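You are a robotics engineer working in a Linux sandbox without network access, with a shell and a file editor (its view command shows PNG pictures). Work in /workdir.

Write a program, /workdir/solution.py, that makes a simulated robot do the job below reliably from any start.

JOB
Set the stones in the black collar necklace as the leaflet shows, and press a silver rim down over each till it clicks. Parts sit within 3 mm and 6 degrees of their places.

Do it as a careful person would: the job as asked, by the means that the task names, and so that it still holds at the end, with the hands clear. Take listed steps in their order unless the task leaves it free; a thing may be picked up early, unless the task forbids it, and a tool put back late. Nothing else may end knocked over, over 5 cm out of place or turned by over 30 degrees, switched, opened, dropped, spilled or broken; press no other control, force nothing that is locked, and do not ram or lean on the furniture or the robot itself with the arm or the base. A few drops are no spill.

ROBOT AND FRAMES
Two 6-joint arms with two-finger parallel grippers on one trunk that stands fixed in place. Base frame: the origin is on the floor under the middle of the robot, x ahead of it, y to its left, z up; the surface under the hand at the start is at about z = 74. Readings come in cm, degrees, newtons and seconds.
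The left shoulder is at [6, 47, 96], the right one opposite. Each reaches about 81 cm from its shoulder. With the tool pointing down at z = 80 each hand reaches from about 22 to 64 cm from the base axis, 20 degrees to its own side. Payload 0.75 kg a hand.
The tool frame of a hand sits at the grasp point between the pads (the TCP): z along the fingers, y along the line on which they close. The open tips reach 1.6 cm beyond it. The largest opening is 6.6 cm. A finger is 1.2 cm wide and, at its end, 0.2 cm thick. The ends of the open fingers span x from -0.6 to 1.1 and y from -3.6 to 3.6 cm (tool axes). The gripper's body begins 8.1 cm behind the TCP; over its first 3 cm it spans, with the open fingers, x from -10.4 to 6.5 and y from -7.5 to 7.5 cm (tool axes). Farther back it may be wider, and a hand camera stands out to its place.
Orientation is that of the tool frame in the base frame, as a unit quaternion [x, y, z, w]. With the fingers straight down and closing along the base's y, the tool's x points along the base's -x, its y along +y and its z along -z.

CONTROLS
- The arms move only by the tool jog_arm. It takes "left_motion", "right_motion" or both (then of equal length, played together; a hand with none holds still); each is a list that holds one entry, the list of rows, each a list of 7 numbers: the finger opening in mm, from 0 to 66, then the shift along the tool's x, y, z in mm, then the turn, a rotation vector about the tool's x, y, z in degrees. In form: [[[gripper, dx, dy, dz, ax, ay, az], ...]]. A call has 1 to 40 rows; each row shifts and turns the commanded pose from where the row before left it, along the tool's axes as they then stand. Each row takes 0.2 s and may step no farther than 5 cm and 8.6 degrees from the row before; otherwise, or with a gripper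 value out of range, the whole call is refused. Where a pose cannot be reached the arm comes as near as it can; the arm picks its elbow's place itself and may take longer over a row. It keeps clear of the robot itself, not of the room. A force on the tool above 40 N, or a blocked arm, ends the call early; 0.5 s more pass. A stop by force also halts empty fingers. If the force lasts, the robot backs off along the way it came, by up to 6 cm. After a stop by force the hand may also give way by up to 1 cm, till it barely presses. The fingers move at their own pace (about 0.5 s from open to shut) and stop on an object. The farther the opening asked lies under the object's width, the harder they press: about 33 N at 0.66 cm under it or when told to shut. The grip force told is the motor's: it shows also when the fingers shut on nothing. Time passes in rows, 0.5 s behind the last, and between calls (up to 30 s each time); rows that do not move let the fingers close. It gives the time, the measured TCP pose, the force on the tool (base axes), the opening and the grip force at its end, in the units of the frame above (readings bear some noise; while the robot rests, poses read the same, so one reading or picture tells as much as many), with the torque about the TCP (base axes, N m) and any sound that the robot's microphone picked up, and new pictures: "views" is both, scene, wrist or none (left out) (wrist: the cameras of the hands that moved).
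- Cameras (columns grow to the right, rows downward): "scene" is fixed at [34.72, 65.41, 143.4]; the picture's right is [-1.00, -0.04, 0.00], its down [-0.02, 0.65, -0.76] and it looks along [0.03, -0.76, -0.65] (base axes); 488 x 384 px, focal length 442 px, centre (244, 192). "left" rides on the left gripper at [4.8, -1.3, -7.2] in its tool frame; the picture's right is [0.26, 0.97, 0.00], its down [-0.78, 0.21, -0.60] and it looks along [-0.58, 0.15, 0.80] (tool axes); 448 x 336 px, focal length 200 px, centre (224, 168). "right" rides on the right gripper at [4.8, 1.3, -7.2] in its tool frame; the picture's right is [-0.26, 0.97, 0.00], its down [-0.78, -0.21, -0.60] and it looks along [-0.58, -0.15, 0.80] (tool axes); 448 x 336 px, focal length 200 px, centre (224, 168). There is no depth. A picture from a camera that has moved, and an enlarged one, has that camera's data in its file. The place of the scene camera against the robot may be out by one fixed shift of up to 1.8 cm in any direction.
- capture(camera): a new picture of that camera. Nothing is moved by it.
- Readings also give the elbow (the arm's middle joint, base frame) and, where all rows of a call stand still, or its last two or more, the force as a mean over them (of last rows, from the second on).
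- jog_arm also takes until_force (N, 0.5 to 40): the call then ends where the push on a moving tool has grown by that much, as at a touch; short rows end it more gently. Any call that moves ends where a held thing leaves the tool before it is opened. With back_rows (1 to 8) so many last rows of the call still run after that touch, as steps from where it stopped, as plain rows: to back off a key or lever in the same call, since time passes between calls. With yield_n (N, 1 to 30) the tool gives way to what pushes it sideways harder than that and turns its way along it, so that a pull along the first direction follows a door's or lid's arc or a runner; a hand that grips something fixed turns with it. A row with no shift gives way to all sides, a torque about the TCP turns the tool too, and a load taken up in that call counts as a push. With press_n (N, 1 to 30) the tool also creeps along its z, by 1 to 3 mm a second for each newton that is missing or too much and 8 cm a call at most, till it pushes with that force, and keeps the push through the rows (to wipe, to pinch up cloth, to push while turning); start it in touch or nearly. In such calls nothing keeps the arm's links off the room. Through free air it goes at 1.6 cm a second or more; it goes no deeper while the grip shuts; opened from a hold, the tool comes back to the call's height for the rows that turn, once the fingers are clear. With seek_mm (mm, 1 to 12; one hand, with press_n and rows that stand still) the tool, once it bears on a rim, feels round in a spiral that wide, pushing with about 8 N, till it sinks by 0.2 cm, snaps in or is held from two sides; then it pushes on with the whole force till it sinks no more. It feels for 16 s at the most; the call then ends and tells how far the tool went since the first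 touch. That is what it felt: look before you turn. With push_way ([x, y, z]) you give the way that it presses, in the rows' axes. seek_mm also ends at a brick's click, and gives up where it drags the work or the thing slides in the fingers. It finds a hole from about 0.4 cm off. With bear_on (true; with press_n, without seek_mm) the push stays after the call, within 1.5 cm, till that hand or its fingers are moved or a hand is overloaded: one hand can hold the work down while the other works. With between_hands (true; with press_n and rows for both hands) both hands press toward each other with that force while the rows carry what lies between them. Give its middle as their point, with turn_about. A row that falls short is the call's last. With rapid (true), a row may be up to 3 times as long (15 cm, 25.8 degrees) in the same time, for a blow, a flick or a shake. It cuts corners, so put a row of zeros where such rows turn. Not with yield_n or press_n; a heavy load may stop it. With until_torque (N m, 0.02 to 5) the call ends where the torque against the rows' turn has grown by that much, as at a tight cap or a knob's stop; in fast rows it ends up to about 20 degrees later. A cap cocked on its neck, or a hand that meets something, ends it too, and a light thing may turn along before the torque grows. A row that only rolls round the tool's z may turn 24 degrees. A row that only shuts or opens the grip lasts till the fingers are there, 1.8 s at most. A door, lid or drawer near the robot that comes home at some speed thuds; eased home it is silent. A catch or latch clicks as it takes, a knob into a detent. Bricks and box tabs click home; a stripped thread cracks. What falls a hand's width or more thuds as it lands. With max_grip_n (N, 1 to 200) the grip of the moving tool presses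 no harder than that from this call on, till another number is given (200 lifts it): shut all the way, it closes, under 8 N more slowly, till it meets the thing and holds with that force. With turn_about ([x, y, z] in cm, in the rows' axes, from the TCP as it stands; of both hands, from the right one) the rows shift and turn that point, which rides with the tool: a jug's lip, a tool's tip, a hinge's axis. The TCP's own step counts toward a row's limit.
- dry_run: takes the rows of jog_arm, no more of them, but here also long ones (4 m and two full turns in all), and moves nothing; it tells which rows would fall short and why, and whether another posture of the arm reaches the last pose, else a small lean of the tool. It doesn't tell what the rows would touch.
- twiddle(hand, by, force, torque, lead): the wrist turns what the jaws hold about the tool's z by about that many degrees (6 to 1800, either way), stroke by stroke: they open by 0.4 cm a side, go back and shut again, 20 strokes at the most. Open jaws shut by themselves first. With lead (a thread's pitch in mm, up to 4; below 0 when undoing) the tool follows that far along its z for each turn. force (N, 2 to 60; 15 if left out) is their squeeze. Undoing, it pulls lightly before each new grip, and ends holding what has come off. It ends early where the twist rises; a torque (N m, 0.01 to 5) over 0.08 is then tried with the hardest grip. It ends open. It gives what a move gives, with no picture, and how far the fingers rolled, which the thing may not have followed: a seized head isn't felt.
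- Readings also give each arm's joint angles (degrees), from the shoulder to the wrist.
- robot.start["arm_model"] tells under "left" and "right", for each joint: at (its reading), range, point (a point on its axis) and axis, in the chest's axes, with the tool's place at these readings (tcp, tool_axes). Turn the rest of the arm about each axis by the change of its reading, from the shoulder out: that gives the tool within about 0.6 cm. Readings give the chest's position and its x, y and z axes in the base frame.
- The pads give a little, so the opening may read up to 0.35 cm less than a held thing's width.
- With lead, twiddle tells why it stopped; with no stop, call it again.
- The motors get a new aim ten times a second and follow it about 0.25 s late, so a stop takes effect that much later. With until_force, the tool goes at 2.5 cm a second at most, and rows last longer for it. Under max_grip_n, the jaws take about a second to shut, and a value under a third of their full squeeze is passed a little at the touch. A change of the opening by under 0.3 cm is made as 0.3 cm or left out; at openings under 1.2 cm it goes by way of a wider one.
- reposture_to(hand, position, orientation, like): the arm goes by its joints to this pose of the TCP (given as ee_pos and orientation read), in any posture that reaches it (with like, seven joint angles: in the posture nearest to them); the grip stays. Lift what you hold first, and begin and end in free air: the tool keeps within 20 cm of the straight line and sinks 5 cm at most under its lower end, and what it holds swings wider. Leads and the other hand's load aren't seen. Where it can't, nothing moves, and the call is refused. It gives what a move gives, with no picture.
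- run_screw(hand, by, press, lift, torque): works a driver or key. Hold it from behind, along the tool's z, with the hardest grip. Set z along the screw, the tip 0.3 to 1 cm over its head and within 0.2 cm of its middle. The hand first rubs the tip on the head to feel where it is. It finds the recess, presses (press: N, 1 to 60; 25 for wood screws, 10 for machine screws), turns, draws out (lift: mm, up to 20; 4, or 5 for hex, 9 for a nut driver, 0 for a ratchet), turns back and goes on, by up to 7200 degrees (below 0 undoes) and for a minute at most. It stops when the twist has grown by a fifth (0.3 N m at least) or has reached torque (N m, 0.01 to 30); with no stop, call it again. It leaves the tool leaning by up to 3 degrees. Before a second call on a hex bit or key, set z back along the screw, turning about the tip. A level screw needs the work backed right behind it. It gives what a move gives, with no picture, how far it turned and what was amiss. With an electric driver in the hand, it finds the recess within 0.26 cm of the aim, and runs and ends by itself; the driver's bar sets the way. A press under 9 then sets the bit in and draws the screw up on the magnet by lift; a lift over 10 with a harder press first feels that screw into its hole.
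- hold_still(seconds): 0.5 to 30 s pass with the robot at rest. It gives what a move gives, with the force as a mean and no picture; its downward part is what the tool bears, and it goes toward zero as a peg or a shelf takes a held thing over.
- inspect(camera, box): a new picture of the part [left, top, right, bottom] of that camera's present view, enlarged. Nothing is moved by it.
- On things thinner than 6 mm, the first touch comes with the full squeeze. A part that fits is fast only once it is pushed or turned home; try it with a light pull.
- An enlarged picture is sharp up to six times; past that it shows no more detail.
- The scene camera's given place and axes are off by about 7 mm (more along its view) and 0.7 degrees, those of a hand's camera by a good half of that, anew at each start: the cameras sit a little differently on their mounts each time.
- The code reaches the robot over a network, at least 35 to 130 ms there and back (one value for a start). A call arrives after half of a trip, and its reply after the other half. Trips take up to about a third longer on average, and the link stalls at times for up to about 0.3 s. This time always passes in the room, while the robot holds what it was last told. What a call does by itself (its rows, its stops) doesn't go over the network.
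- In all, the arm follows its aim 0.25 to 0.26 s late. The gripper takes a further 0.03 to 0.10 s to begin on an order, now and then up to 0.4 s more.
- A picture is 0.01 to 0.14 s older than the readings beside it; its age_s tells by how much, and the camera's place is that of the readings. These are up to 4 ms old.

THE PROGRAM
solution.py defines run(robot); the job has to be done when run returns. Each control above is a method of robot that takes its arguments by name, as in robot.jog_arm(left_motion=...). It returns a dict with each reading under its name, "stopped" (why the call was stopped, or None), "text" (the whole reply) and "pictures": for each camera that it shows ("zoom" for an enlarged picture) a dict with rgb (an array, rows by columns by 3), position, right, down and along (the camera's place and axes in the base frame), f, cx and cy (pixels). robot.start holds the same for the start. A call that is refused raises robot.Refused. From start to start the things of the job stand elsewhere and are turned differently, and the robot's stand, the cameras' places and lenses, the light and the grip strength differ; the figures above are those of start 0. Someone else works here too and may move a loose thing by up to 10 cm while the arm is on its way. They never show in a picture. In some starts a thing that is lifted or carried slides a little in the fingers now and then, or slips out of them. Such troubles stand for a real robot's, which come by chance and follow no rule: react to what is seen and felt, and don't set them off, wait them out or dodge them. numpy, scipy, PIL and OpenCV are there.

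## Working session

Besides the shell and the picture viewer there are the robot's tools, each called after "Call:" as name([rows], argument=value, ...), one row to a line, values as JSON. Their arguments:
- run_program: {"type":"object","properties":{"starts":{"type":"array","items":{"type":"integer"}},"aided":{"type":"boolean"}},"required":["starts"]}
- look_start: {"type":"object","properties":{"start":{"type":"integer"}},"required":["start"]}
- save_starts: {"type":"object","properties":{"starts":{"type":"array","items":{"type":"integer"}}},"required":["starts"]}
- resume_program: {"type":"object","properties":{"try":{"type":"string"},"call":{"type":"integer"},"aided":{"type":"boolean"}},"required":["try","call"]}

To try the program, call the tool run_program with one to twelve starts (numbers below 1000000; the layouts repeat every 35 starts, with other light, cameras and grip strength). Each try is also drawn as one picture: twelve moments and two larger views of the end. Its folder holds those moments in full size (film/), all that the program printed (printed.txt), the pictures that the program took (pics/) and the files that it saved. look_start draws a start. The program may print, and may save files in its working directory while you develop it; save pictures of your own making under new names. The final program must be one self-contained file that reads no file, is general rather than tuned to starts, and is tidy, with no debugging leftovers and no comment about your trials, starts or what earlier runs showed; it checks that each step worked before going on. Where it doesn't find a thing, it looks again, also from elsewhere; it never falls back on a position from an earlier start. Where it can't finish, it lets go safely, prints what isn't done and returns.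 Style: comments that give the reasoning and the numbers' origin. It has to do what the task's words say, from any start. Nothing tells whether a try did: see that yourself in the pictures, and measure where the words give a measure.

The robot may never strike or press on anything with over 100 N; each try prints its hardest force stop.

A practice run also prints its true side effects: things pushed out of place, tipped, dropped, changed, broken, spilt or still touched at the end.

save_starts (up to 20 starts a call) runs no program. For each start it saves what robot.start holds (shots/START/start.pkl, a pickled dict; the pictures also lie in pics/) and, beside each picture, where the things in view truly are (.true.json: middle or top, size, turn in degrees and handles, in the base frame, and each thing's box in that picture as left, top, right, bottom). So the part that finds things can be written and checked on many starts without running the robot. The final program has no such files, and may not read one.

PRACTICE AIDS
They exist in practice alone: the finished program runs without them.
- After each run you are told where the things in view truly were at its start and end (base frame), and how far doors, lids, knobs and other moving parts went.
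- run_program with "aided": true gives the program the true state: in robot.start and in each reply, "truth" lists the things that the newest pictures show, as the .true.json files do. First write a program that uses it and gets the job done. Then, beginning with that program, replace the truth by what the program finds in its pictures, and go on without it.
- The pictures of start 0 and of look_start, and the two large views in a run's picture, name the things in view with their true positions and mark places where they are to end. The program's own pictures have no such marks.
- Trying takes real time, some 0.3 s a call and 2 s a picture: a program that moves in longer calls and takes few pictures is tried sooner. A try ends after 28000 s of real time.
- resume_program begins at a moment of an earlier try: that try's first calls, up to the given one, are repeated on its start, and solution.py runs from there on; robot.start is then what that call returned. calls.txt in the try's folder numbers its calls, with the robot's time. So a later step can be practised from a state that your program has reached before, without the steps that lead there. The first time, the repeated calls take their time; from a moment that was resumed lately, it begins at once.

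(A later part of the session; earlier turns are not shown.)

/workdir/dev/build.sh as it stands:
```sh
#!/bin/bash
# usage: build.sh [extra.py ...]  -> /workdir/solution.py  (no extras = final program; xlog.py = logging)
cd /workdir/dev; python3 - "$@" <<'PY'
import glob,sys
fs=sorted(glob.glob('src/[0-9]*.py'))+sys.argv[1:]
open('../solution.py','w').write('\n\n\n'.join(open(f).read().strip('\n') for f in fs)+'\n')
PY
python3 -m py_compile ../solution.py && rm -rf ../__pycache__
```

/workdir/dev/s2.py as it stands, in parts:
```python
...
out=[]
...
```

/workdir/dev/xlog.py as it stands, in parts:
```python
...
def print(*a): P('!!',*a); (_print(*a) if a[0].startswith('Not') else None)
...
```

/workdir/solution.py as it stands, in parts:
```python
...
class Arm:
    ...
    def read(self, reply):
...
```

Call:
resume_program(try="060_start174", call=526, aided=true)

```text
start 174: the program ran to its end; ended at 764 s after 3 calls; force stops 0; side effects: sc rim is still touched; picture: runs/063_start174/film.png
truly, at the start (base frame, cm): large purple stone middle [43.6, 35.3, 74.7], turned 63.0 degrees; medium teal stone middle [49.9, -6.8, 75.7], turned 36.0 degrees; medium teal stone middle [52.5, 37.3, 74.6], turned 129.0 degrees; small red stone middle [31.7, 23.5, 74.6], turned -122.0 degrees; small red stone middle [38.6, 25.3, 74.6], turned 42.0 degrees; tiny blue stone middle [47.8, -11.2, 75.6], turned -76.0 degrees; tiny blue stone middle [44.7, 11.2, 75.6], turned -44.0 degrees; large silver rim middle [54.9, -24.0, 75.1], turned 67.0 degrees; medium silver rim middle [60.4, -21.8, 75.5], turned 12.0 degrees; medium silver rim middle [40.9, -17.7, 75.2], turned 77.0 degrees; small silver rim middle [51.2, -14.9, 75.5], turned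 6.0 degrees; small silver rim middle [32.9, -2.3, 74.4], turned 123.0 degrees; tiny silver rim middle [60.3, -8.6, 75.5], turned -55.0 degrees; tiny silver rim middle [48.6, -23.8, 75.1], turned 78.0 degrees; medium yellow stone middle [46.0, 23.8, 75.7], turned -90.0 degrees; black collar necklace middle [55.2, 5.0, 75.5], turned -90.0 degrees
truly, at the end (base frame, cm): large purple stone middle [49.1, 4.9, 76.2], turned 106.0 degrees; medium teal stone middle [50.1, 1.4, 76.1], turned 50.0 degrees; medium teal stone middle [50.0, 8.6, 76.1], turned -37.0 degrees; small red stone middle [52.2, -1.2, 76.1], turned 96.0 degrees; tiny blue stone middle [55.0, -2.6, 76.0], turned -8.0 degrees; tiny blue stone middle [54.9, 12.6, 76.0], turned -149.0 degrees; large silver rim middle [49.2, 5.0, 75.9], turned -130.0 degrees; medium silver rim middle [50.1, 1.4, 75.9], turned 93.0 degrees; medium silver rim middle [50.0, 8.6, 75.9], turned -172.0 degrees; small silver rim middle [51.2, -14.9, 75.5], turned 6.0 degrees; small silver rim middle [32.9, -2.3, 74.4], turned 123.0 degrees; tiny silver rim middle [60.3, -8.6, 75.5], turned -55.0 degrees; tiny silver rim middle [48.6, -23.8, 75.1], turned 78.0 degrees; black collar necklace middle [55.3, 5.0, 75.5], turned -90.0 degrees; collar stone board middle [53.5, 5.0, 74.8], turned -90.0 degrees; small green stone middle [59.0, 29.1, 75.7], turned -90.0 degrees
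start None [50.21, 9.53, 78.23] [4.0, -2.5, 15.7] [('medium t', [50.0, 8.6, 76.1], 0, {'yaw': -37.0, 'foot_top_z': [75.5, 76.7]}), ('medium s', [50.1, 8.6, 76.0], 0, {'yaw': -172.0, 'foot_top_z': [75.6, 76.5]})]
14 None [50.21, 9.53, 78.22] [3.1, -2.2, 16.9] [('medium t', [50.0, 8.6, 76.1], 0, {'yaw': -37.0, 'foot_top_z': [75.5, 76.7]}), ('medium s', [50.1, 8.6, 76.0], 0, {'yaw': -172.0, 'foot_top_z': [75.6, 76.5]})]
18 None [50.22, 9.52, 78.21] [-1.9, 0.6, 22.4] [('medium t', [50.0, 8.6, 76.1], 0, {'yaw': -37.0, 'foot_top_z': [75.5, 76.7]}), ('medium s', [50.1, 8.5, 76.0], 0, {'yaw': -172.0, 'foot_top_z': [75.6, 76.5]})]
24 snap [50.3, 9.45, 78.1] [-6.5, 5.1, 27.4] [('medium t', [50.0, 8.6, 76.1], 0, {'yaw': -37.0, 'foot_top_z': [75.5, 76.7]}), ('medium s', [50.0, 8.6, 75.9], 0, {'yaw': -172.0, 'foot_top_z': [75.5, 76.4]})]
```

```bash
cd /workdir/dev; ./build.sh; md5sum ../solution.py; grep -c "pickle\|out.txt\|truth" ../solution.py; tail -3 ../solution.py
```

```text
b32e20d63ef55332287e65ec983c37b8  ../solution.py
0
        wanting = sum(cup.size == kind.size for cup in job.room.cups) - done
        if wanting:
            print(f"Not done: {wanting} x {kind.name}.")
```

Call:
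run_program(starts=[2004,2005,2006,2007,2008,2009,2010,2011,2012,2013,2014,2015])

```text
start 2004: the program ran to its end; ended at 1084 s after 745 calls; force stops 0; side effects: none; picture: runs/064_start2004/film.png
truly, at the start (base frame, cm): large purple stone middle [56.4, 27.2, 75.8], turned -32.0 degrees; medium teal stone middle [51.0, 30.3, 75.7], turned -73.0 degrees; medium teal stone middle [55.1, 22.0, 75.7], turned -139.0 degrees; small red stone middle [58.0, 40.9, 74.6], turned 88.0 degrees; small red stone middle [53.7, 35.4, 74.6], turned -64.0 degrees; tiny blue stone middle [47.3, 22.5, 75.6], turned 80.0 degrees; tiny blue stone middle [48.9, 38.8, 74.5], turned -170.0 degrees; large silver rim middle [47.3, -23.4, 75.1], turned 117.0 degrees; medium silver rim middle [55.4, -22.7, 75.5], turned -40.0 degrees; medium silver rim middle [61.5, 22.0, 75.5], turned 65.0 degrees; small silver rim middle [45.9, 0.1, 75.2], turned 82.0 degrees; small silver rim middle [40.3, -6.2, 74.4], turned 115.0 degrees; tiny silver rim middle [38.2, -13.7, 74.4], turned 168.0 degrees; tiny silver rim middle [68.0, -17.2, 75.5], turned -35.0 degrees; black collar necklace middle [60.2, 5.0, 75.5], turned -90.0 degrees; collar stone board middle [58.5, 5.0, 74.8], turned -90.0 degrees
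truly, at the end (base frame, cm): large purple stone middle [54.2, 5.0, 76.2], turned 75.0 degrees; medium teal stone middle [55.0, 8.6, 76.1], turned 147.0 degrees; medium teal stone middle [55.0, 1.5, 76.1], turned -54.0 degrees; small red stone middle [57.1, 11.2, 76.1], turned -25.0 degrees; small red stone middle [57.1, -1.2, 76.1], turned 43.0 degrees; tiny blue stone middle [59.8, -2.5, 76.0], turned -120.0 degrees; tiny blue stone middle [59.9, 12.6, 76.0], turned -38.0 degrees; large silver rim middle [54.2, 5.1, 75.9], turned -74.0 degrees; medium silver rim middle [55.0, 1.5, 75.9], turned -99.0 degrees; medium silver rim middle [55.1, 8.7, 75.9], turned -24.0 degrees; small silver rim middle [57.2, 11.2, 75.9], turned -110.0 degrees; small silver rim middle [57.1, -1.1, 75.9], turned 102.0 degrees; tiny silver rim middle [59.9, 12.6, 75.9], turned -114.0 degrees; tiny silver rim middle [59.8, -2.6, 75.9], turned -29.0 degrees; black collar necklace middle [60.2, 5.0, 75.5], turned -90.0 degrees; collar stone board middle [58.5, 5.0, 74.8], turned -90.0 degrees

start 2005: the program ran to its end; ended at 976 s after 698 calls; force stops 0; side effects: none; picture: runs/064_start2005/film.png
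truly, at the start (base frame, cm): large purple stone middle [52.1, 24.2, 75.8], turned -113.0 degrees; medium teal stone middle [30.4, 18.5, 74.6], turned -73.0 degrees; medium teal stone middle [35.7, 23.7, 75.2], turned 96.0 degrees; small red stone middle [63.9, 22.5, 74.6], turned 11.0 degrees; small red stone middle [45.1, 22.6, 75.7], turned 150.0 degrees; tiny blue stone middle [39.6, 30.1, 75.6], turned 117.0 degrees; tiny blue stone middle [32.1, 13.0, 74.5], turned 98.0 degrees; large silver rim middle [47.3, -26.6, 74.4], turned 174.0 degrees; medium silver rim middle [37.6, 7.5, 75.5], turned -178.0 degrees; medium silver rim middle [46.1, 17.1, 75.5], turned 82.0 degrees; small silver rim middle [30.2, -15.7, 74.4], turned -141.0 degrees; small silver rim middle [37.7, -14.0, 75.5], turned 176.0 degrees; tiny silver rim middle [51.8, -21.4, 75.5], turned 0.0 degrees; tiny silver rim middle [37.0, -5.4, 75.5], turned 167.0 degrees; small green stone middle [54.0, 29.1, 75.7], turned -90.0 degrees; medium yellow stone middle [41.0, 23.8, 75.7], turned -90.0 degrees
truly, at the end (base frame, cm): large purple stone middle [44.2, 5.2, 76.2], turned 155.0 degrees; medium teal stone middle [44.9, 1.6, 76.1], turned 8.0 degrees; medium teal stone middle [45.1, 8.8, 76.1], turned 150.0 degrees; small red stone middle [47.0, -1.0, 76.1], turned -93.0 degrees; small red stone middle [47.4, 11.3, 76.1], turned -47.0 degrees; tiny blue stone middle [50.1, 12.6, 76.0], turned 18.0 degrees; tiny blue stone middle [49.7, -2.4, 76.0], turned -54.0 degrees; large silver rim middle [44.2, 5.3, 75.9], turned 111.0 degrees; medium silver rim middle [44.9, 1.7, 75.9], turned -138.0 degrees; medium silver rim middle [45.1, 8.8, 75.9], turned -136.0 degrees; small silver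 rim middle [47.0, -1.0, 75.9], turned 24.0 degrees; small silver rim middle [47.3, 11.4, 75.9], turned 128.0 degrees; tiny silver rim middle [49.7, -2.5, 75.9], turned 79.0 degrees; tiny silver rim middle [50.1, 12.7, 75.9], turned -104.0 degrees; black collar necklace middle [50.2, 5.1, 75.5], turned -92.0 degrees; collar stone board middle [48.5, 5.0, 74.8], turned -90.0 degrees
Trying again: the small red stone isn't where it was.

start 2006: the program ran to its end; ended at 1125 s after 790 calls; force stops 0; side effects: none; picture: runs/064_start2006/film.png
truly, at the start (base frame, cm): large purple stone middle [44.6, 27.5, 74.7], turned -92.0 degrees; medium teal stone middle [62.9, 16.4, 75.7], turned 60.0 degrees; medium teal stone middle [62.0, 7.9, 75.7], turned 31.0 degrees; small red stone middle [31.8, 2.1, 74.6], turned -167.0 degrees; small red stone middle [42.3, -2.2, 75.7], turned 93.0 degrees; tiny blue stone middle [46.2, 21.2, 75.6], turned 165.0 degrees; tiny blue stone middle [42.2, 19.8, 75.6], turned 137.0 degrees; large silver rim middle [52.2, -33.6, 75.3], turned 37.0 degrees; medium silver rim middle [43.5, 3.5, 75.5], turned -128.0 degrees; medium silver rim middle [51.3, -39.2, 74.4], turned 166.0 degrees; small silver rim middle [57.6, -27.9, 75.5], turned -164.0 degrees; small silver rim middle [34.7, 8.5, 74.4], turned -48.0 degrees; tiny silver rim middle [31.9, -10.7, 74.4], turned 123.0 degrees; tiny silver rim middle [37.8, -30.3, 74.4], turned 110.0 degrees; medium yellow stone middle [46.0, 13.8, 75.7], turned -90.0 degrees; small green stone middle [59.0, 19.1, 75.7], turned -90.0 degrees
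truly, at the end (base frame, cm): large purple stone middle [49.1, -4.7, 76.2], turned -8.0 degrees; medium teal stone middle [50.2, -1.1, 76.1], turned 33.0 degrees; medium teal stone middle [49.8, -8.3, 76.1], turned -18.0 degrees; small red stone middle [52.4, 1.4, 76.1], turned -71.0 degrees; small red stone middle [51.9, -10.9, 76.1], turned 18.0 degrees; tiny blue stone middle [55.3, 2.7, 76.0], turned 8.0 degrees; tiny blue stone middle [54.6, -12.5, 76.0], turned 144.0 degrees; large silver rim middle [49.2, -4.6, 75.9], turned 149.0 degrees; medium silver rim middle [50.2, -1.1, 75.9], turned -129.0 degrees; medium silver rim middle [49.9, -8.3, 75.9], turned 15.0 degrees; small silver rim middle [51.9, -10.9, 75.9], turned -20.0 degrees; small silver rim middle [52.4, 1.4, 75.9], turned -143.0 degrees; tiny silver rim middle [55.2, 2.7, 75.9], turned -162.0 degrees; tiny silver rim middle [54.5, -12.5, 75.9], turned -167.0 degrees; black collar necklace middle [55.2, -4.9, 75.5], turned -93.0 degrees; medium yellow stone middle [46.0, 13.8, 75.7], turned -90.0 degrees
Trying again: the small rim didn't click.
Trying again: the small rim doesn't sit right.

start 2007: the program ran to its end; ended at 1257 s after 865 calls; force stops 0; side effects: none; picture: runs/064_start2007/film.png
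truly, at the start (base frame, cm): large purple stone middle [55.2, 15.7, 75.8], turned 96.0 degrees; medium teal stone middle [42.0, -7.9, 75.7], turned 142.0 degrees; medium teal stone middle [60.0, 12.3, 75.7], turned 25.0 degrees; small red stone middle [63.5, 16.3, 75.7], turned 10.0 degrees; small red stone middle [28.4, 13.6, 74.6], turned 108.0 degrees; tiny blue stone middle [39.3, 8.3, 74.5], turned -61.0 degrees; tiny blue stone middle [42.6, 32.6, 74.5], turned -79.0 degrees; large silver rim middle [44.2, -20.3, 75.5], turned 27.0 degrees; medium silver rim middle [47.7, -28.5, 75.3], turned -8.0 degrees; medium silver rim middle [63.3, -23.3, 75.5], turned -70.0 degrees; small silver rim middle [36.0, -15.2, 74.4], turned 0.0 degrees; small silver rim middle [40.9, 3.5, 75.2], turned -128.0 degrees; tiny silver rim middle [45.8, -14.6, 75.5], turned -157.0 degrees; tiny silver rim middle [39.0, -3.6, 74.4], turned -133.0 degrees; medium yellow stone middle [46.0, 18.8, 75.7], turned -90.0 degrees; small green stone middle [59.0, 24.1, 75.7], turned -90.0 degrees
truly, at the end (base frame, cm): large purple stone middle [49.2, 0.3, 76.2], turned 64.0 degrees; medium teal stone middle [49.9, -3.3, 76.1], turned -160.0 degrees; medium teal stone middle [50.2, 3.9, 76.1], turned 14.0 degrees; small red stone middle [52.4, 6.4, 76.1], turned -59.0 degrees; small red stone middle [51.9, -6.0, 76.1], turned 13.0 degrees; tiny blue stone middle [54.6, -7.5, 76.0], turned -174.0 degrees; tiny blue stone middle [55.3, 7.7, 76.0], turned 49.0 degrees; large silver rim middle [49.2, 0.3, 75.9], turned -162.0 degrees; medium silver rim middle [49.9, -3.3, 75.9], turned 155.0 degrees; medium silver rim middle [50.2, 3.9, 75.9], turned 20.0 degrees; small silver rim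 middle [51.9, -6.0, 75.9], turned -107.0 degrees; small silver rim middle [52.4, 6.4, 75.9], turned -38.0 degrees; tiny silver rim middle [55.2, 7.7, 75.9], turned -176.0 degrees; tiny silver rim middle [54.6, -7.5, 75.9], turned 139.0 degrees; black collar necklace middle [55.2, 0.1, 75.5], turned -93.0 degrees; collar stone board middle [53.5, 0.0, 74.8], turned -90.0 degrees

start 2008: the program ran to its end; ended at 1087 s after 742 calls; force stops 0; side effects: none; picture: runs/064_start2008/film.png
truly, at the start (base frame, cm): large purple stone middle [52.4, 36.0, 74.7], turned 110.0 degrees; medium teal stone middle [26.0, 28.9, 74.6], turned 49.0 degrees; medium teal stone middle [47.7, -8.5, 75.7], turned -78.0 degrees; small red stone middle [63.5, 25.4, 75.7], turned -80.0 degrees; small red stone middle [48.7, 41.7, 74.6], turned -118.0 degrees; tiny blue stone middle [42.6, -13.1, 75.6], turned -53.0 degrees; tiny blue stone middle [36.3, 19.3, 74.5], turned 152.0 degrees; large silver rim middle [36.7, 0.2, 74.4], turned -18.0 degrees; medium silver rim middle [61.2, -22.9, 75.5], turned 118.0 degrees; medium silver rim middle [59.0, -8.5, 75.5], turned -90.0 degrees; small silver rim middle [35.5, -12.9, 74.4], turned -51.0 degrees; small silver rim middle [43.8, -19.0, 75.5], turned 26.0 degrees; tiny silver rim middle [55.8, -27.3, 74.4], turned -143.0 degrees; tiny silver rim middle [59.4, -13.9, 75.5], turned 77.0 degrees; medium yellow stone middle [46.0, 23.8, 75.7], turned -90.0 degrees; small green stone middle [59.0, 29.1, 75.7], turned -90.0 degrees
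truly, at the end (base frame, cm): large purple stone middle [49.2, 5.4, 76.2], turned -145.0 degrees; medium teal stone middle [50.2, 8.9, 76.1], turned -168.0 degrees; medium teal stone middle [49.9, 1.8, 76.1], turned -24.0 degrees; small red stone middle [51.9, -0.9, 76.1], turned -120.0 degrees; small red stone middle [52.4, 11.4, 76.1], turned 97.0 degrees; tiny blue stone middle [54.6, -2.5, 76.0], turned 64.0 degrees; tiny blue stone middle [55.2, 12.7, 76.0], turned 54.0 degrees; large silver rim middle [49.2, 5.4, 75.9], turned 51.0 degrees; medium silver rim middle [49.9, 1.7, 75.9], turned 147.0 degrees; medium silver rim middle [50.2, 8.9, 75.9], turned -32.0 degrees; small silver rim middle [52.5, 11.4, 75.9], turned 61.0 degrees; small silver rim middle [51.9, -0.9, 75.9], turned -175.0 degrees; tiny silver rim middle [54.5, -2.5, 75.9], turned -61.0 degrees; tiny silver rim middle [55.3, 12.7, 75.9], turned 44.0 degrees; black collar necklace middle [55.3, 5.1, 75.5], turned -93.0 degrees; collar stone board middle [53.5, 5.0, 74.8], turned -90.0 degrees

start 2009: the program ran to its end; ended at 946 s after 655 calls; force stops 0; side effects: none; picture: runs/064_start2009/film.png
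truly, at the start (base frame, cm): large purple stone middle [44.9, 29.4, 74.7], turned -132.0 degrees; medium teal stone middle [40.3, 24.6, 75.7], turned 155.0 degrees; medium teal stone middle [30.7, 19.7, 74.6], turned 117.0 degrees; small red stone middle [39.7, 33.5, 74.6], turned -149.0 degrees; small red stone middle [27.7, 4.2, 74.6], turned -134.0 degrees; tiny blue stone middle [59.2, 17.9, 75.6], turned 3.0 degrees; tiny blue stone middle [25.6, 13.7, 74.5], turned -43.0 degrees; large silver rim middle [35.6, -14.1, 75.1], turned -89.0 degrees; medium silver rim middle [37.5, -1.9, 75.5], turned -65.0 degrees; medium silver rim middle [45.0, -25.9, 75.5], turned 165.0 degrees; small silver rim middle [47.3, -15.6, 75.5], turned 88.0 degrees; small silver rim middle [59.0, -23.1, 75.5], turned -39.0 degrees; tiny silver rim middle [38.3, -7.1, 75.5], turned 70.0 degrees; tiny silver rim middle [42.6, -32.6, 74.4], turned -160.0 degrees; black collar necklace middle [50.2, 0.0, 75.5], turned -90.0 degrees; collar stone board middle [48.5, 0.0, 74.8], turned -90.0 degrees
truly, at the end (base frame, cm): large purple stone middle [44.2, 0.0, 76.2], turned -124.0 degrees; medium teal stone middle [45.0, 3.6, 76.1], turned 49.0 degrees; medium teal stone middle [45.0, -3.6, 76.1], turned -147.0 degrees; small red stone middle [47.1, 6.2, 76.1], turned -75.0 degrees; small red stone middle [47.1, -6.2, 76.1], turned -156.0 degrees; tiny blue stone middle [49.9, 7.6, 76.0], turned -3.0 degrees; tiny blue stone middle [49.8, -7.6, 76.0], turned -79.0 degrees; large silver rim middle [44.1, 0.0, 75.9], turned 103.0 degrees; medium silver rim middle [45.0, 3.6, 75.9], turned -51.0 degrees; medium silver rim middle [45.0, -3.6, 75.9], turned 11.0 degrees; small silver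 rim middle [47.2, 6.2, 75.9], turned -3.0 degrees; small silver rim middle [47.1, -6.2, 75.9], turned 55.0 degrees; tiny silver rim middle [49.9, 7.6, 75.9], turned 145.0 degrees; tiny silver rim middle [49.8, -7.6, 75.9], turned 117.0 degrees; black collar necklace middle [50.2, 0.0, 75.5], turned -90.0 degrees; collar stone board middle [48.5, 0.0, 74.8], turned -90.0 degrees
Trying again: the medium teal stone isn't where it was.

start 2010: the program ran to its end; ended at 1209 s after 866 calls; force stops 0; side effects: none; picture: runs/064_start2010/film.png
truly, at the start (base frame, cm): large purple stone middle [51.0, 36.3, 74.7], turned 21.0 degrees; medium teal stone middle [33.9, 32.2, 74.6], turned -153.0 degrees; medium teal stone middle [58.4, 18.5, 75.7], turned 96.0 degrees; small red stone middle [40.9, 17.5, 75.7], turned -78.0 degrees; small red stone middle [42.5, 34.9, 74.6], turned 84.0 degrees; tiny blue stone middle [52.2, 24.8, 75.6], turned -76.0 degrees; tiny blue stone middle [52.8, 21.3, 75.6], turned 45.0 degrees; large silver rim middle [29.5, 13.5, 74.4], turned 45.0 degrees; medium silver rim middle [36.1, 12.3, 75.3], turned 51.0 degrees; medium silver rim middle [40.8, -21.6, 75.5], turned -69.0 degrees; small silver rim middle [29.2, -1.9, 74.4], turned 7.0 degrees; small silver rim middle [46.0, -8.5, 75.5], turned 130.0 degrees; tiny silver rim middle [53.6, 16.8, 75.5], turned 77.0 degrees; tiny silver rim middle [48.8, -15.0, 75.5], turned 49.0 degrees; medium yellow stone middle [41.0, 23.8, 75.7], turned -90.0 degrees; small green stone middle [54.0, 29.1, 75.7], turned -90.0 degrees
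truly, at the end (base frame, cm): large purple stone middle [44.1, 5.4, 76.2], turned 37.0 degrees; medium teal stone middle [45.1, 8.8, 76.1], turned 124.0 degrees; medium teal stone middle [44.9, 1.7, 76.1], turned 71.0 degrees; small red stone middle [46.8, -1.0, 76.1], turned 70.0 degrees; small red stone middle [47.4, 11.4, 76.1], turned -25.0 degrees; tiny blue stone middle [50.3, 12.7, 76.0], turned -172.0 degrees; tiny blue stone middle [49.5, -2.5, 76.0], turned -54.0 degrees; large silver rim middle [44.1, 5.3, 75.9], turned 155.0 degrees; medium silver rim middle [45.2, 8.9, 75.9], turned 137.0 degrees; medium silver rim middle [44.8, 1.7, 75.9], turned 48.0 degrees; small silver rim middle [47.4, 11.4, 75.9], turned 17.0 degrees; small silver rim middle [46.8, -1.0, 75.9], turned -116.0 degrees; tiny silver rim middle [50.2, 12.7, 75.9], turned 172.0 degrees; tiny silver rim middle [49.5, -2.5, 75.9], turned 110.0 degrees; black collar necklace middle [50.2, 5.1, 75.5], turned -93.0 degrees; collar stone board middle [48.5, 5.0, 74.8], turned -90.0 degrees

start 2011: the program ran to its end; ended at 1171 s after 822 calls; force stops 0; side effects: none; picture: runs/064_start2011/film.png
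truly, at the start (base frame, cm): large purple stone middle [33.4, 9.7, 74.7], turned 162.0 degrees; medium teal stone middle [32.1, 16.5, 74.6], turned 8.0 degrees; medium teal stone middle [59.4, -19.8, 75.7], turned 101.0 degrees; small red stone middle [37.7, 19.7, 75.7], turned 149.0 degrees; small red stone middle [25.7, 14.9, 74.6], turned -109.0 degrees; tiny blue stone middle [59.3, 11.2, 75.6], turned -94.0 degrees; tiny blue stone middle [50.6, 18.7, 75.6], turned -90.0 degrees; large silver rim middle [40.1, -37.3, 74.4], turned -89.0 degrees; medium silver rim middle [35.9, -12.6, 75.2], turned 78.0 degrees; medium silver rim middle [36.0, -3.3, 75.3], turned -22.0 degrees; small silver rim middle [34.3, -24.8, 74.4], turned -75.0 degrees; small silver rim middle [58.8, -35.7, 74.4], turned 76.0 degrees; tiny silver rim middle [49.7, -17.6, 75.5], turned -164.0 degrees; tiny silver rim middle [54.3, -17.8, 75.5], turned 34.0 degrees; black collar necklace middle [50.2, -5.0, 75.5], turned -90.0 degrees; medium yellow stone middle [41.0, 13.8, 75.7], turned -90.0 degrees
truly, at the end (base frame, cm): large purple stone middle [44.2, -4.7, 76.2], turned -95.0 degrees; medium teal stone middle [45.2, -1.1, 76.1], turned 96.0 degrees; medium teal stone middle [44.9, -8.3, 76.1], turned 54.0 degrees; small red stone middle [46.9, -11.0, 76.1], turned 18.0 degrees; small red stone middle [47.4, 1.4, 76.1], turned 12.0 degrees; tiny blue stone middle [49.6, -12.5, 76.0], turned 23.0 degrees; tiny blue stone middle [50.2, 2.7, 76.0], turned -167.0 degrees; large silver rim middle [44.2, -4.7, 75.9], turned 150.0 degrees; medium silver rim middle [44.9, -8.3, 75.9], turned -149.0 degrees; medium silver rim middle [45.2, -1.1, 75.9], turned -124.0 degrees; small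 silver rim middle [47.4, 1.4, 75.9], turned 133.0 degrees; small silver rim middle [47.0, -10.9, 75.9], turned -14.0 degrees; tiny silver rim middle [50.2, 2.7, 75.9], turned 122.0 degrees; tiny silver rim middle [49.6, -12.5, 75.9], turned -19.0 degrees; black collar necklace middle [50.3, -4.9, 75.5], turned -92.0 degrees; collar stone board middle [48.5, -5.0, 74.8], turned -90.0 degrees
Trying again: the large rim didn't click.
Trying again: the small rim didn't click.
Trying again: the tiny rim doesn't sit right.

start 2012: the program ran to its end; ended at 1127 s after 764 calls; force stops 0; side effects: none; picture: runs/064_start2012/film.png
truly, at the start (base frame, cm): large purple stone middle [42.2, -5.6, 75.8], turned 176.0 degrees; medium teal stone middle [45.4, 21.6, 75.7], turned 141.0 degrees; medium teal stone middle [41.6, 8.6, 75.7], turned 89.0 degrees; small red stone middle [32.1, 15.9, 74.6], turned 64.0 degrees; small red stone middle [63.4, 6.4, 75.7], turned 17.0 degrees; tiny blue stone middle [52.7, 22.9, 75.6], turned 38.0 degrees; tiny blue stone middle [59.9, 6.6, 75.6], turned -127.0 degrees; large silver rim middle [35.1, -10.6, 74.4], turned 77.0 degrees; medium silver rim middle [57.7, -28.8, 75.5], turned -47.0 degrees; medium silver rim middle [51.9, -40.4, 74.4], turned 27.0 degrees; small silver rim middle [63.6, -19.4, 75.5], turned -117.0 degrees; small silver rim middle [36.5, 7.8, 74.4], turned -164.0 degrees; tiny silver rim middle [33.7, -16.9, 74.4], turned -135.0 degrees; tiny silver rim middle [44.6, -32.5, 75.5], turned -24.0 degrees; medium yellow stone middle [46.0, 13.8, 75.7], turned -90.0 degrees; black collar necklace middle [55.2, -5.0, 75.5], turned -90.0 degrees
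truly, at the end (base frame, cm): large purple stone middle [49.2, -4.6, 76.2], turned -82.0 degrees; medium teal stone middle [50.2, -1.0, 76.1], turned -34.0 degrees; medium teal stone middle [49.9, -8.2, 76.1], turned 56.0 degrees; small red stone middle [52.4, 1.4, 76.1], turned -104.0 degrees; small red stone middle [51.9, -10.9, 76.1], turned 79.0 degrees; tiny blue stone middle [55.2, 2.7, 76.0], turned -95.0 degrees; tiny blue stone middle [54.5, -12.4, 76.0], turned 18.0 degrees; large silver rim middle [49.2, -4.6, 75.9], turned -139.0 degrees; medium silver rim middle [50.2, -1.1, 75.9], turned 83.0 degrees; medium silver rim middle [49.9, -8.2, 75.9], turned -160.0 degrees; small silver rim middle [51.9, -10.9, 75.9], turned -174.0 degrees; small silver rim middle [52.4, 1.4, 75.9], turned 144.0 degrees; tiny silver rim middle [55.2, 2.7, 75.9], turned -19.0 degrees; tiny silver rim middle [54.6, -12.5, 75.9], turned 177.0 degrees; black collar necklace middle [55.3, -4.9, 75.5], turned -93.0 degrees; collar stone board middle [53.5, -5.0, 74.8], turned -90.0 degrees

start 2013: the program ran to its end; ended at 1192 s after 809 calls; force stops 0; side effects: none; picture: runs/064_start2013/film.png
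truly, at the start (base frame, cm): large purple stone middle [69.2, 30.9, 75.8], turned 78.0 degrees; medium teal stone middle [38.2, 29.2, 74.6], turned -136.0 degrees; medium teal stone middle [38.8, 23.5, 74.6], turned 75.0 degrees; small red stone middle [56.8, 25.8, 75.7], turned -147.0 degrees; small red stone middle [70.4, 24.7, 75.7], turned 93.0 degrees; tiny blue stone middle [51.6, 18.9, 75.6], turned 36.0 degrees; large silver rim middle [40.1, 9.2, 74.4], turned -157.0 degrees; medium silver rim middle [53.0, -21.9, 75.5], turned 69.0 degrees; medium silver rim middle [37.6, 0.5, 74.4], turned -115.0 degrees; small silver rim middle [46.0, -4.0, 75.2], turned -52.0 degrees; small silver rim middle [51.9, -16.6, 75.5], turned -13.0 degrees; tiny silver rim middle [61.0, -15.0, 75.5], turned 21.0 degrees; tiny silver rim middle [58.2, -27.0, 74.4], turned -28.0 degrees; medium yellow stone middle [51.0, 23.8, 75.7], turned -90.0 degrees; black collar necklace middle [60.2, 5.0, 75.5], turned -90.0 degrees; small green stone middle [64.0, 29.1, 75.7], turned -90.0 degrees
truly, at the end (base frame, cm): large purple stone middle [54.1, 5.1, 76.2], turned 54.0 degrees; medium teal stone middle [55.0, 8.7, 76.1], turned 111.0 degrees; medium teal stone middle [55.0, 1.5, 76.1], turned -60.0 degrees; small red stone middle [57.2, 11.3, 76.1], turned -49.0 degrees; small red stone middle [57.1, -1.1, 76.1], turned 78.0 degrees; tiny blue stone middle [59.9, 12.7, 76.0], turned -77.0 degrees; tiny blue stone middle [59.8, -2.6, 76.0], turned -130.0 degrees; large silver rim middle [54.1, 5.1, 75.9], turned 115.0 degrees; medium silver rim middle [55.0, 1.5, 75.9], turned 3.0 degrees; medium silver rim middle [55.0, 8.7, 75.9], turned -111.0 degrees; small silver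 rim middle [57.2, 11.2, 75.9], turned 110.0 degrees; small silver rim middle [57.1, -1.1, 75.9], turned 99.0 degrees; tiny silver rim middle [59.9, 12.6, 75.9], turned -98.0 degrees; tiny silver rim middle [59.8, -2.6, 75.9], turned -63.0 degrees; medium yellow stone middle [51.0, 23.8, 75.7], turned -90.0 degrees; black collar necklace middle [60.2, 5.0, 75.5], turned -90.0 degrees
Trying again: stopped in row 3 (left hand): the held thing left the tool; the commanded pose is now the measured one.
Trying again: what the fingers hold isn't as wide as the small red stone.
Trying again: the large rim doesn't sit right.

start 2014: the program ran to its end; ended at 1024 s after 761 calls; force stops 1, the hardest at 40 N; side effects: none; picture: runs/064_start2014/film.png
truly, at the start (base frame, cm): large purple stone middle [59.2, 29.6, 75.8], turned 178.0 degrees; medium teal stone middle [36.9, 29.3, 75.7], turned -33.0 degrees; medium teal stone middle [27.9, 24.1, 74.6], turned -158.0 degrees; small red stone middle [51.8, 36.3, 74.6], turned -75.0 degrees; small red stone middle [40.6, 40.0, 74.6], turned 26.0 degrees; tiny blue stone middle [58.6, -11.6, 75.6], turned 59.0 degrees; tiny blue stone middle [42.9, 17.8, 75.6], turned -128.0 degrees; large silver rim middle [43.2, -33.6, 74.4], turned -132.0 degrees; medium silver rim middle [53.8, -28.3, 74.4], turned -72.0 degrees; medium silver rim middle [49.9, -21.8, 75.5], turned -76.0 degrees; small silver rim middle [46.3, -26.8, 74.4], turned 85.0 degrees; small silver rim middle [38.2, 14.2, 75.5], turned 11.0 degrees; tiny silver rim middle [35.9, -10.2, 75.1], turned -146.0 degrees; tiny silver rim middle [50.9, -12.8, 75.5], turned -99.0 degrees; medium yellow stone middle [41.0, 23.8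, 75.7], turned -90.0 degrees; black collar necklace middle [50.2, 5.0, 75.5], turned -90.0 degrees
truly, at the end (base frame, cm): large purple stone middle [44.2, 5.3, 76.2], turned 147.0 degrees; medium teal stone middle [45.1, 8.8, 76.1], turned 109.0 degrees; medium teal stone middle [44.9, 1.6, 76.1], turned 26.0 degrees; small red stone middle [46.9, -1.0, 76.1], turned 117.0 degrees; small red stone middle [47.3, 11.3, 76.1], turned 121.0 degrees; tiny blue stone middle [49.6, -2.5, 76.0], turned 132.0 degrees; tiny blue stone middle [50.1, 12.7, 76.0], turned -39.0 degrees; large silver rim middle [44.2, 5.2, 75.9], turned 127.0 degrees; medium silver rim middle [44.9, 1.6, 75.9], turned 89.0 degrees; medium silver rim middle [45.1, 8.8, 75.9], turned 49.0 degrees; small silver rim middle [47.0, -1.0, 75.9], turned -9.0 degrees; small silver rim middle [47.3, 11.3, 75.9], turned 162.0 degrees; tiny silver rim middle [50.1, 12.7, 75.9], turned 20.0 degrees; tiny silver rim middle [49.7, -2.5, 75.9], turned -95.0 degrees; black collar necklace middle [50.2, 5.1, 75.5], turned -92.0 degrees; collar stone board middle [48.5, 5.0, 74.8], turned -90.0 degrees

start 2015: the program ran to its end; ended at 1304 s after 887 calls; force stops 0; side effects: none; picture: runs/064_start2015/film.png
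truly, at the start (base frame, cm): large purple stone middle [54.9, 12.0, 75.8], turned -143.0 degrees; medium teal stone middle [39.6, 1.8, 75.7], turned -75.0 degrees; medium teal stone middle [34.1, 10.1, 74.6], turned -172.0 degrees; small red stone middle [48.7, 16.1, 75.7], turned 109.0 degrees; small red stone middle [40.1, 25.2, 74.6], turned 78.0 degrees; tiny blue stone middle [33.9, 6.3, 74.5], turned -173.0 degrees; tiny blue stone middle [30.2, 12.6, 74.5], turned -142.0 degrees; large silver rim middle [47.5, -18.5, 75.5], turned -90.0 degrees; medium silver rim middle [30.6, -9.5, 74.4], turned -168.0 degrees; medium silver rim middle [37.6, -15.7, 75.5], turned -43.0 degrees; small silver rim middle [53.9, -33.5, 75.3], turned 73.0 degrees; small silver rim middle [45.4, -25.1, 75.5], turned -20.0 degrees; tiny silver rim middle [54.6, -25.0, 75.5], turned 12.0 degrees; tiny silver rim middle [59.3, -17.8, 75.5], turned 179.0 degrees; medium yellow stone middle [41.0, 13.8, 75.7], turned -90.0 degrees; black collar necklace middle [50.2, -5.0, 75.5], turned -90.0 degrees
truly, at the end (base frame, cm): large purple stone middle [44.2, -4.9, 76.2], turned -95.0 degrees; medium teal stone middle [45.1, -1.3, 76.1], turned -28.0 degrees; medium teal stone middle [45.0, -8.5, 76.1], turned 126.0 degrees; small red stone middle [47.1, -11.1, 76.1], turned 161.0 degrees; small red stone middle [47.3, 1.3, 76.1], turned -109.0 degrees; tiny blue stone middle [49.8, -12.5, 76.0], turned 112.0 degrees; tiny blue stone middle [50.0, 2.7, 76.0], turned 115.0 degrees; large silver rim middle [44.2, -4.9, 75.9], turned 65.0 degrees; medium silver rim middle [45.1, -1.3, 75.9], turned 1.0 degrees; medium silver rim middle [45.0, -8.5, 75.9], turned -96.0 degrees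; small silver rim middle [47.2, 1.3, 75.9], turned -32.0 degrees; small silver rim middle [47.1, -11.1, 75.9], turned -65.0 degrees; tiny silver rim middle [49.8, -12.5, 75.9], turned 84.0 degrees; tiny silver rim middle [50.0, 2.7, 75.9], turned -152.0 degrees; black collar necklace middle [50.3, -4.9, 75.5], turned -91.0 degrees; collar stone board middle [48.5, -5.0, 74.8], turned -90.0 degrees
Trying again: the small rim isn't where it was.
Trying again: the small rim doesn't sit right.
```

```bash
cd /workdir; md5sum solution.py; wc -l solution.py; ls runs | tail -15; ls runs/064_start2015; python3 -c "import ast;ast.parse(open('solution.py').read());print('ok')"; grep -nE "open\(|pickle|imwrite|imread|truth|np\.load|np\.save" solution.py | head
```

```text
b32e20d63ef55332287e65ec983c37b8  solution.py
2193 solution.py
061_start174
062_start174
063_start174
064_start2004
064_start2005
064_start2006
064_start2007
064_start2008
064_start2009
064_start2010
064_start2011
064_start2012
064_start2013
064_start2014
064_start2015
calls.txt
film
film.png
pics
printed.txt
solution.py
ok
```

```bash
cd /workdir; for d in runs/064_*; do echo "== $d"; cat $d/printed.txt | head -30; done
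```

```text
== runs/064_start2004
== runs/064_start2005
Trying again: the small red stone isn't where it was.
== runs/064_start2006
Trying again: the small rim didn't click.
Trying again: the small rim doesn't sit right.
== runs/064_start2007
== runs/064_start2008
== runs/064_start2009
Trying again: the medium teal stone isn't where it was.
== runs/064_start2010
== runs/064_start2011
Trying again: the large rim didn't click.
Trying again: the small rim didn't click.
Trying again: the tiny rim doesn't sit right.
== runs/064_start2012
== runs/064_start2013
Trying again: stopped in row 3 (left hand): the held thing left the tool; the commanded pose is now the measured one.
Trying again: what the fingers hold isn't as wide as the small red stone.
Trying again: the large rim doesn't sit right.
== runs/064_start2014
== runs/064_start2015
Trying again: the small rim isn't where it was.
Trying again: the small rim doesn't sit right.
```

View /workdir/runs/064_start2015/film.png

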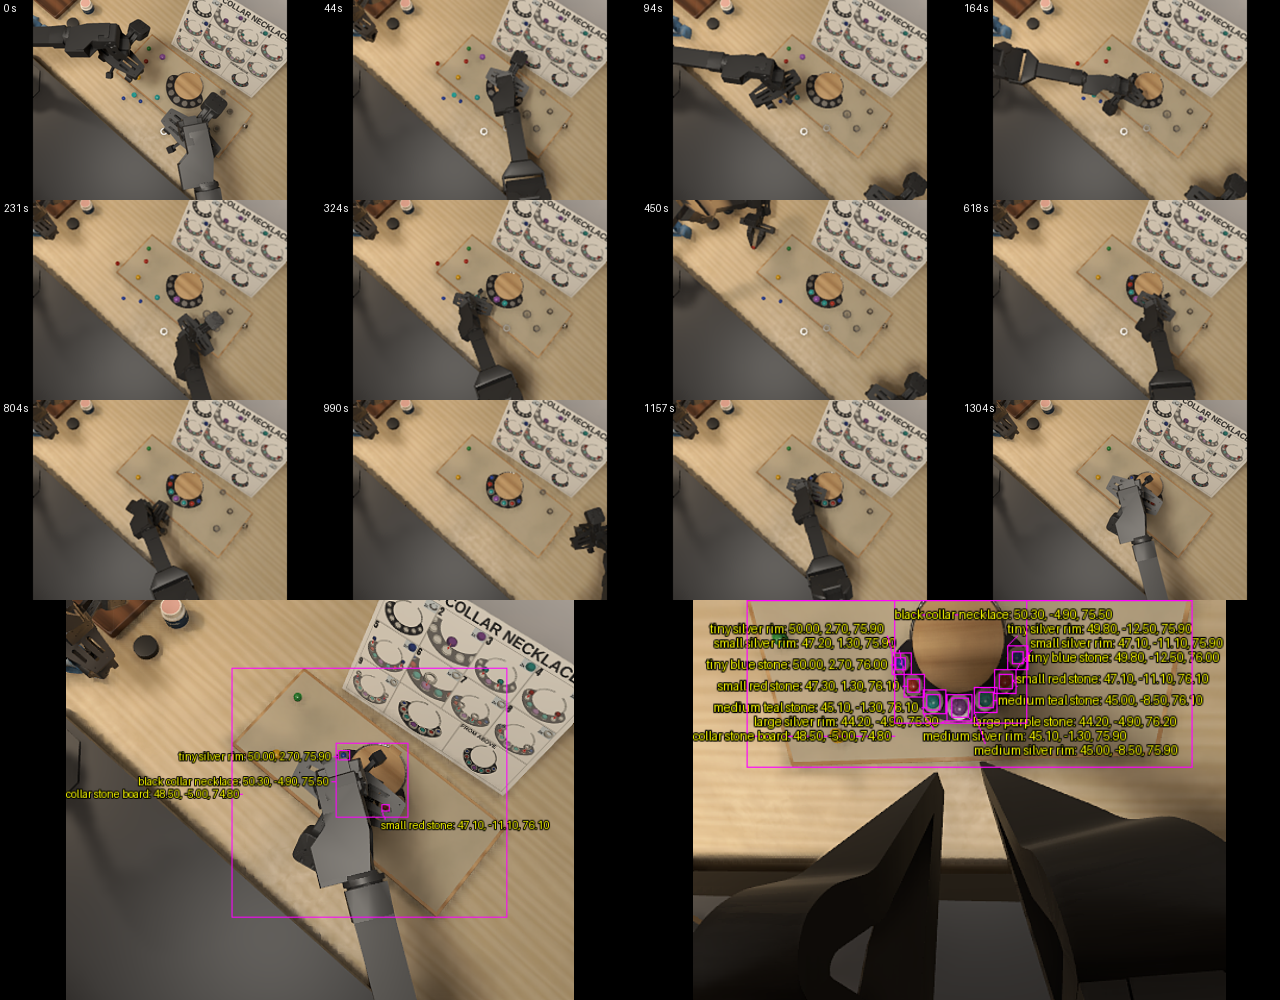

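View /workdir/runs/064_start2013/film.png

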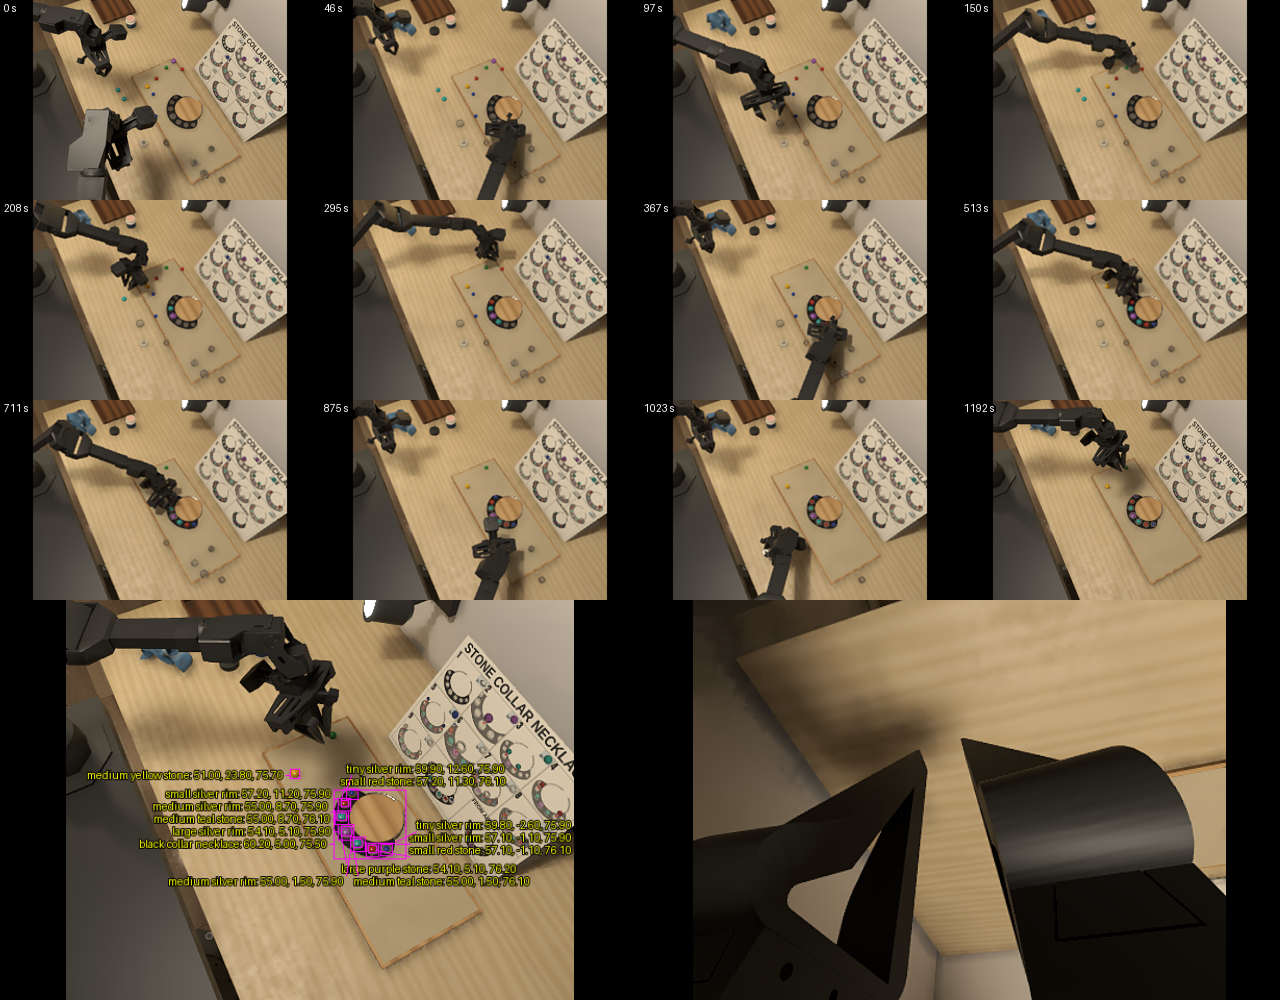

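```bash
cd /workdir; cmp solution.py runs/064_start2015/solution.py && echo same; sed -n 1,70p solution.py; grep -niE "leaflet" solution.py
```

```text
same
"""Sets the seven stones in the collar's cups and presses a rim down over each, in the leaflet's order.

The arms' readings are out by more than a cup's clearance, so every fine move goes by the hand cameras: the outlines
of the known shapes are fitted to enlarged pictures that show the hand and its target together. A stone counts as set
when its colour is seen in the middle of its cup, a rim when its click is heard. Lengths are in cm, angles in degrees.
"""
import copy
from contextlib import suppress
from dataclasses import dataclass, field

import cv2
import numpy as np
from scipy.optimize import least_squares
from scipy.spatial.transform import Rotation


# ---------------------------------------------------------------- kinematics
# Link lengths, the bend of the upper arm and the ranges follow from robot.start["arm_model"].
# The arm has six joints; the third of the seven readings is always zero.
UPPER_ARM, UPPER_BEND, FOREARM, HAND = 30.585, 11.227, 30.0, 19.974
Q_MIN = np.array([-175., -104, 2, -175, -105, -175])
Q_MAX = np.array([175., 70, 178, 175, 126, 175])
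REAL_JOINTS = [0, 1, 3, 4, 5, 6]
MIRROR = {"left": -1, "right": 1}
SHOULDER = {"left": np.array([6., 47, 96]), "right": np.array([6., -47, 96])}
UP = np.array([0., 0, 1])


def turn(axis, degrees):
    """Rotation matrices about base axis 0, 1 or 2; takes arrays of angles too."""
    a = np.radians(degrees)
    i, j = (axis + 1) % 3, (axis + 2) % 3
    m = np.zeros(np.shape(a) + (3, 3))
    m[..., axis, axis] = 1
    m[..., i, i] = m[..., j, j] = np.cos(a)
    m[..., j, i] = np.sin(a)
    m[..., i, j] = -np.sin(a)
    return m


def rotation(vector):
    """Rotation matrix of a rotation vector in degrees."""
    return cv2.Rodrigues(np.radians(np.asarray(vector, float)))[0]


def rotation_vector(matrix):
    return Rotation.from_matrix(matrix).as_rotvec(degrees=True)


def unit(v):
    v = np.asarray(v, float)
    return v / (np.linalg.norm(v, axis=-1, keepdims=True) + 1e-12)


def angle_between(a, b):
    return np.degrees(np.arccos(np.clip(np.sum(unit(a) * unit(b), -1), -1, 1)))


def links(side, q):
    """Elbow, wrist centre, TCP and tool axes for joint angles q (one set or many)."""
    q, m = np.asarray(q, float), MIRROR[side]
    waist = turn(2, m * q[..., 0])
    forearm = waist @ turn(1, q[..., 1] + q[..., 2])
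    axes = forearm @ turn(2, m * q[..., 3]) @ turn(1, q[..., 4]) @ turn(2, m * q[..., 5])
    elbow = SHOULDER[side] + UPPER_ARM * (waist @ turn(1, q[..., 1] + UPPER_BEND))[..., 2]
    wrist = elbow + FOREARM * forearm[..., 2]
    return elbow, wrist, wrist + HAND * axes[..., 2], axes


def forward(side, q):
1:"""Sets the seven stones in the collar's cups and presses a rim down over each, in the leaflet's order.
456:# The leaflet's colours from the middle cup outward, with their hue on OpenCV's scale of 180.
738:        self.leaflet = BOARD_BACK + 1  # its foot, in the board's frame: 2 to 6 cm behind the board
778:        """Whether points lie on the table's free part, between the robot's stand and the leaflet."""
795:        """Distance from the stand, the clutter and the leaflet, which leans back by 28 degrees; a lamp hangs to its left."""
797:        leaflet = self.leaflet + np.where(y < 25, .46 * (z + BOARD_THICK), 4) - x
798:        return np.min([leaflet, above(CLUTTER - abs(y), z - 10), off_stand(points) - 1], 0)
1633:            return False  # there is nothing, or it is printed on the leaflet
1651:            room.leaflet = max(room.leaflet, room.local(middle)[0] + kind.radius + .8)
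2165:        """The leaflet's order: the stones from the middle outward, and then the rims in the same way."""
```

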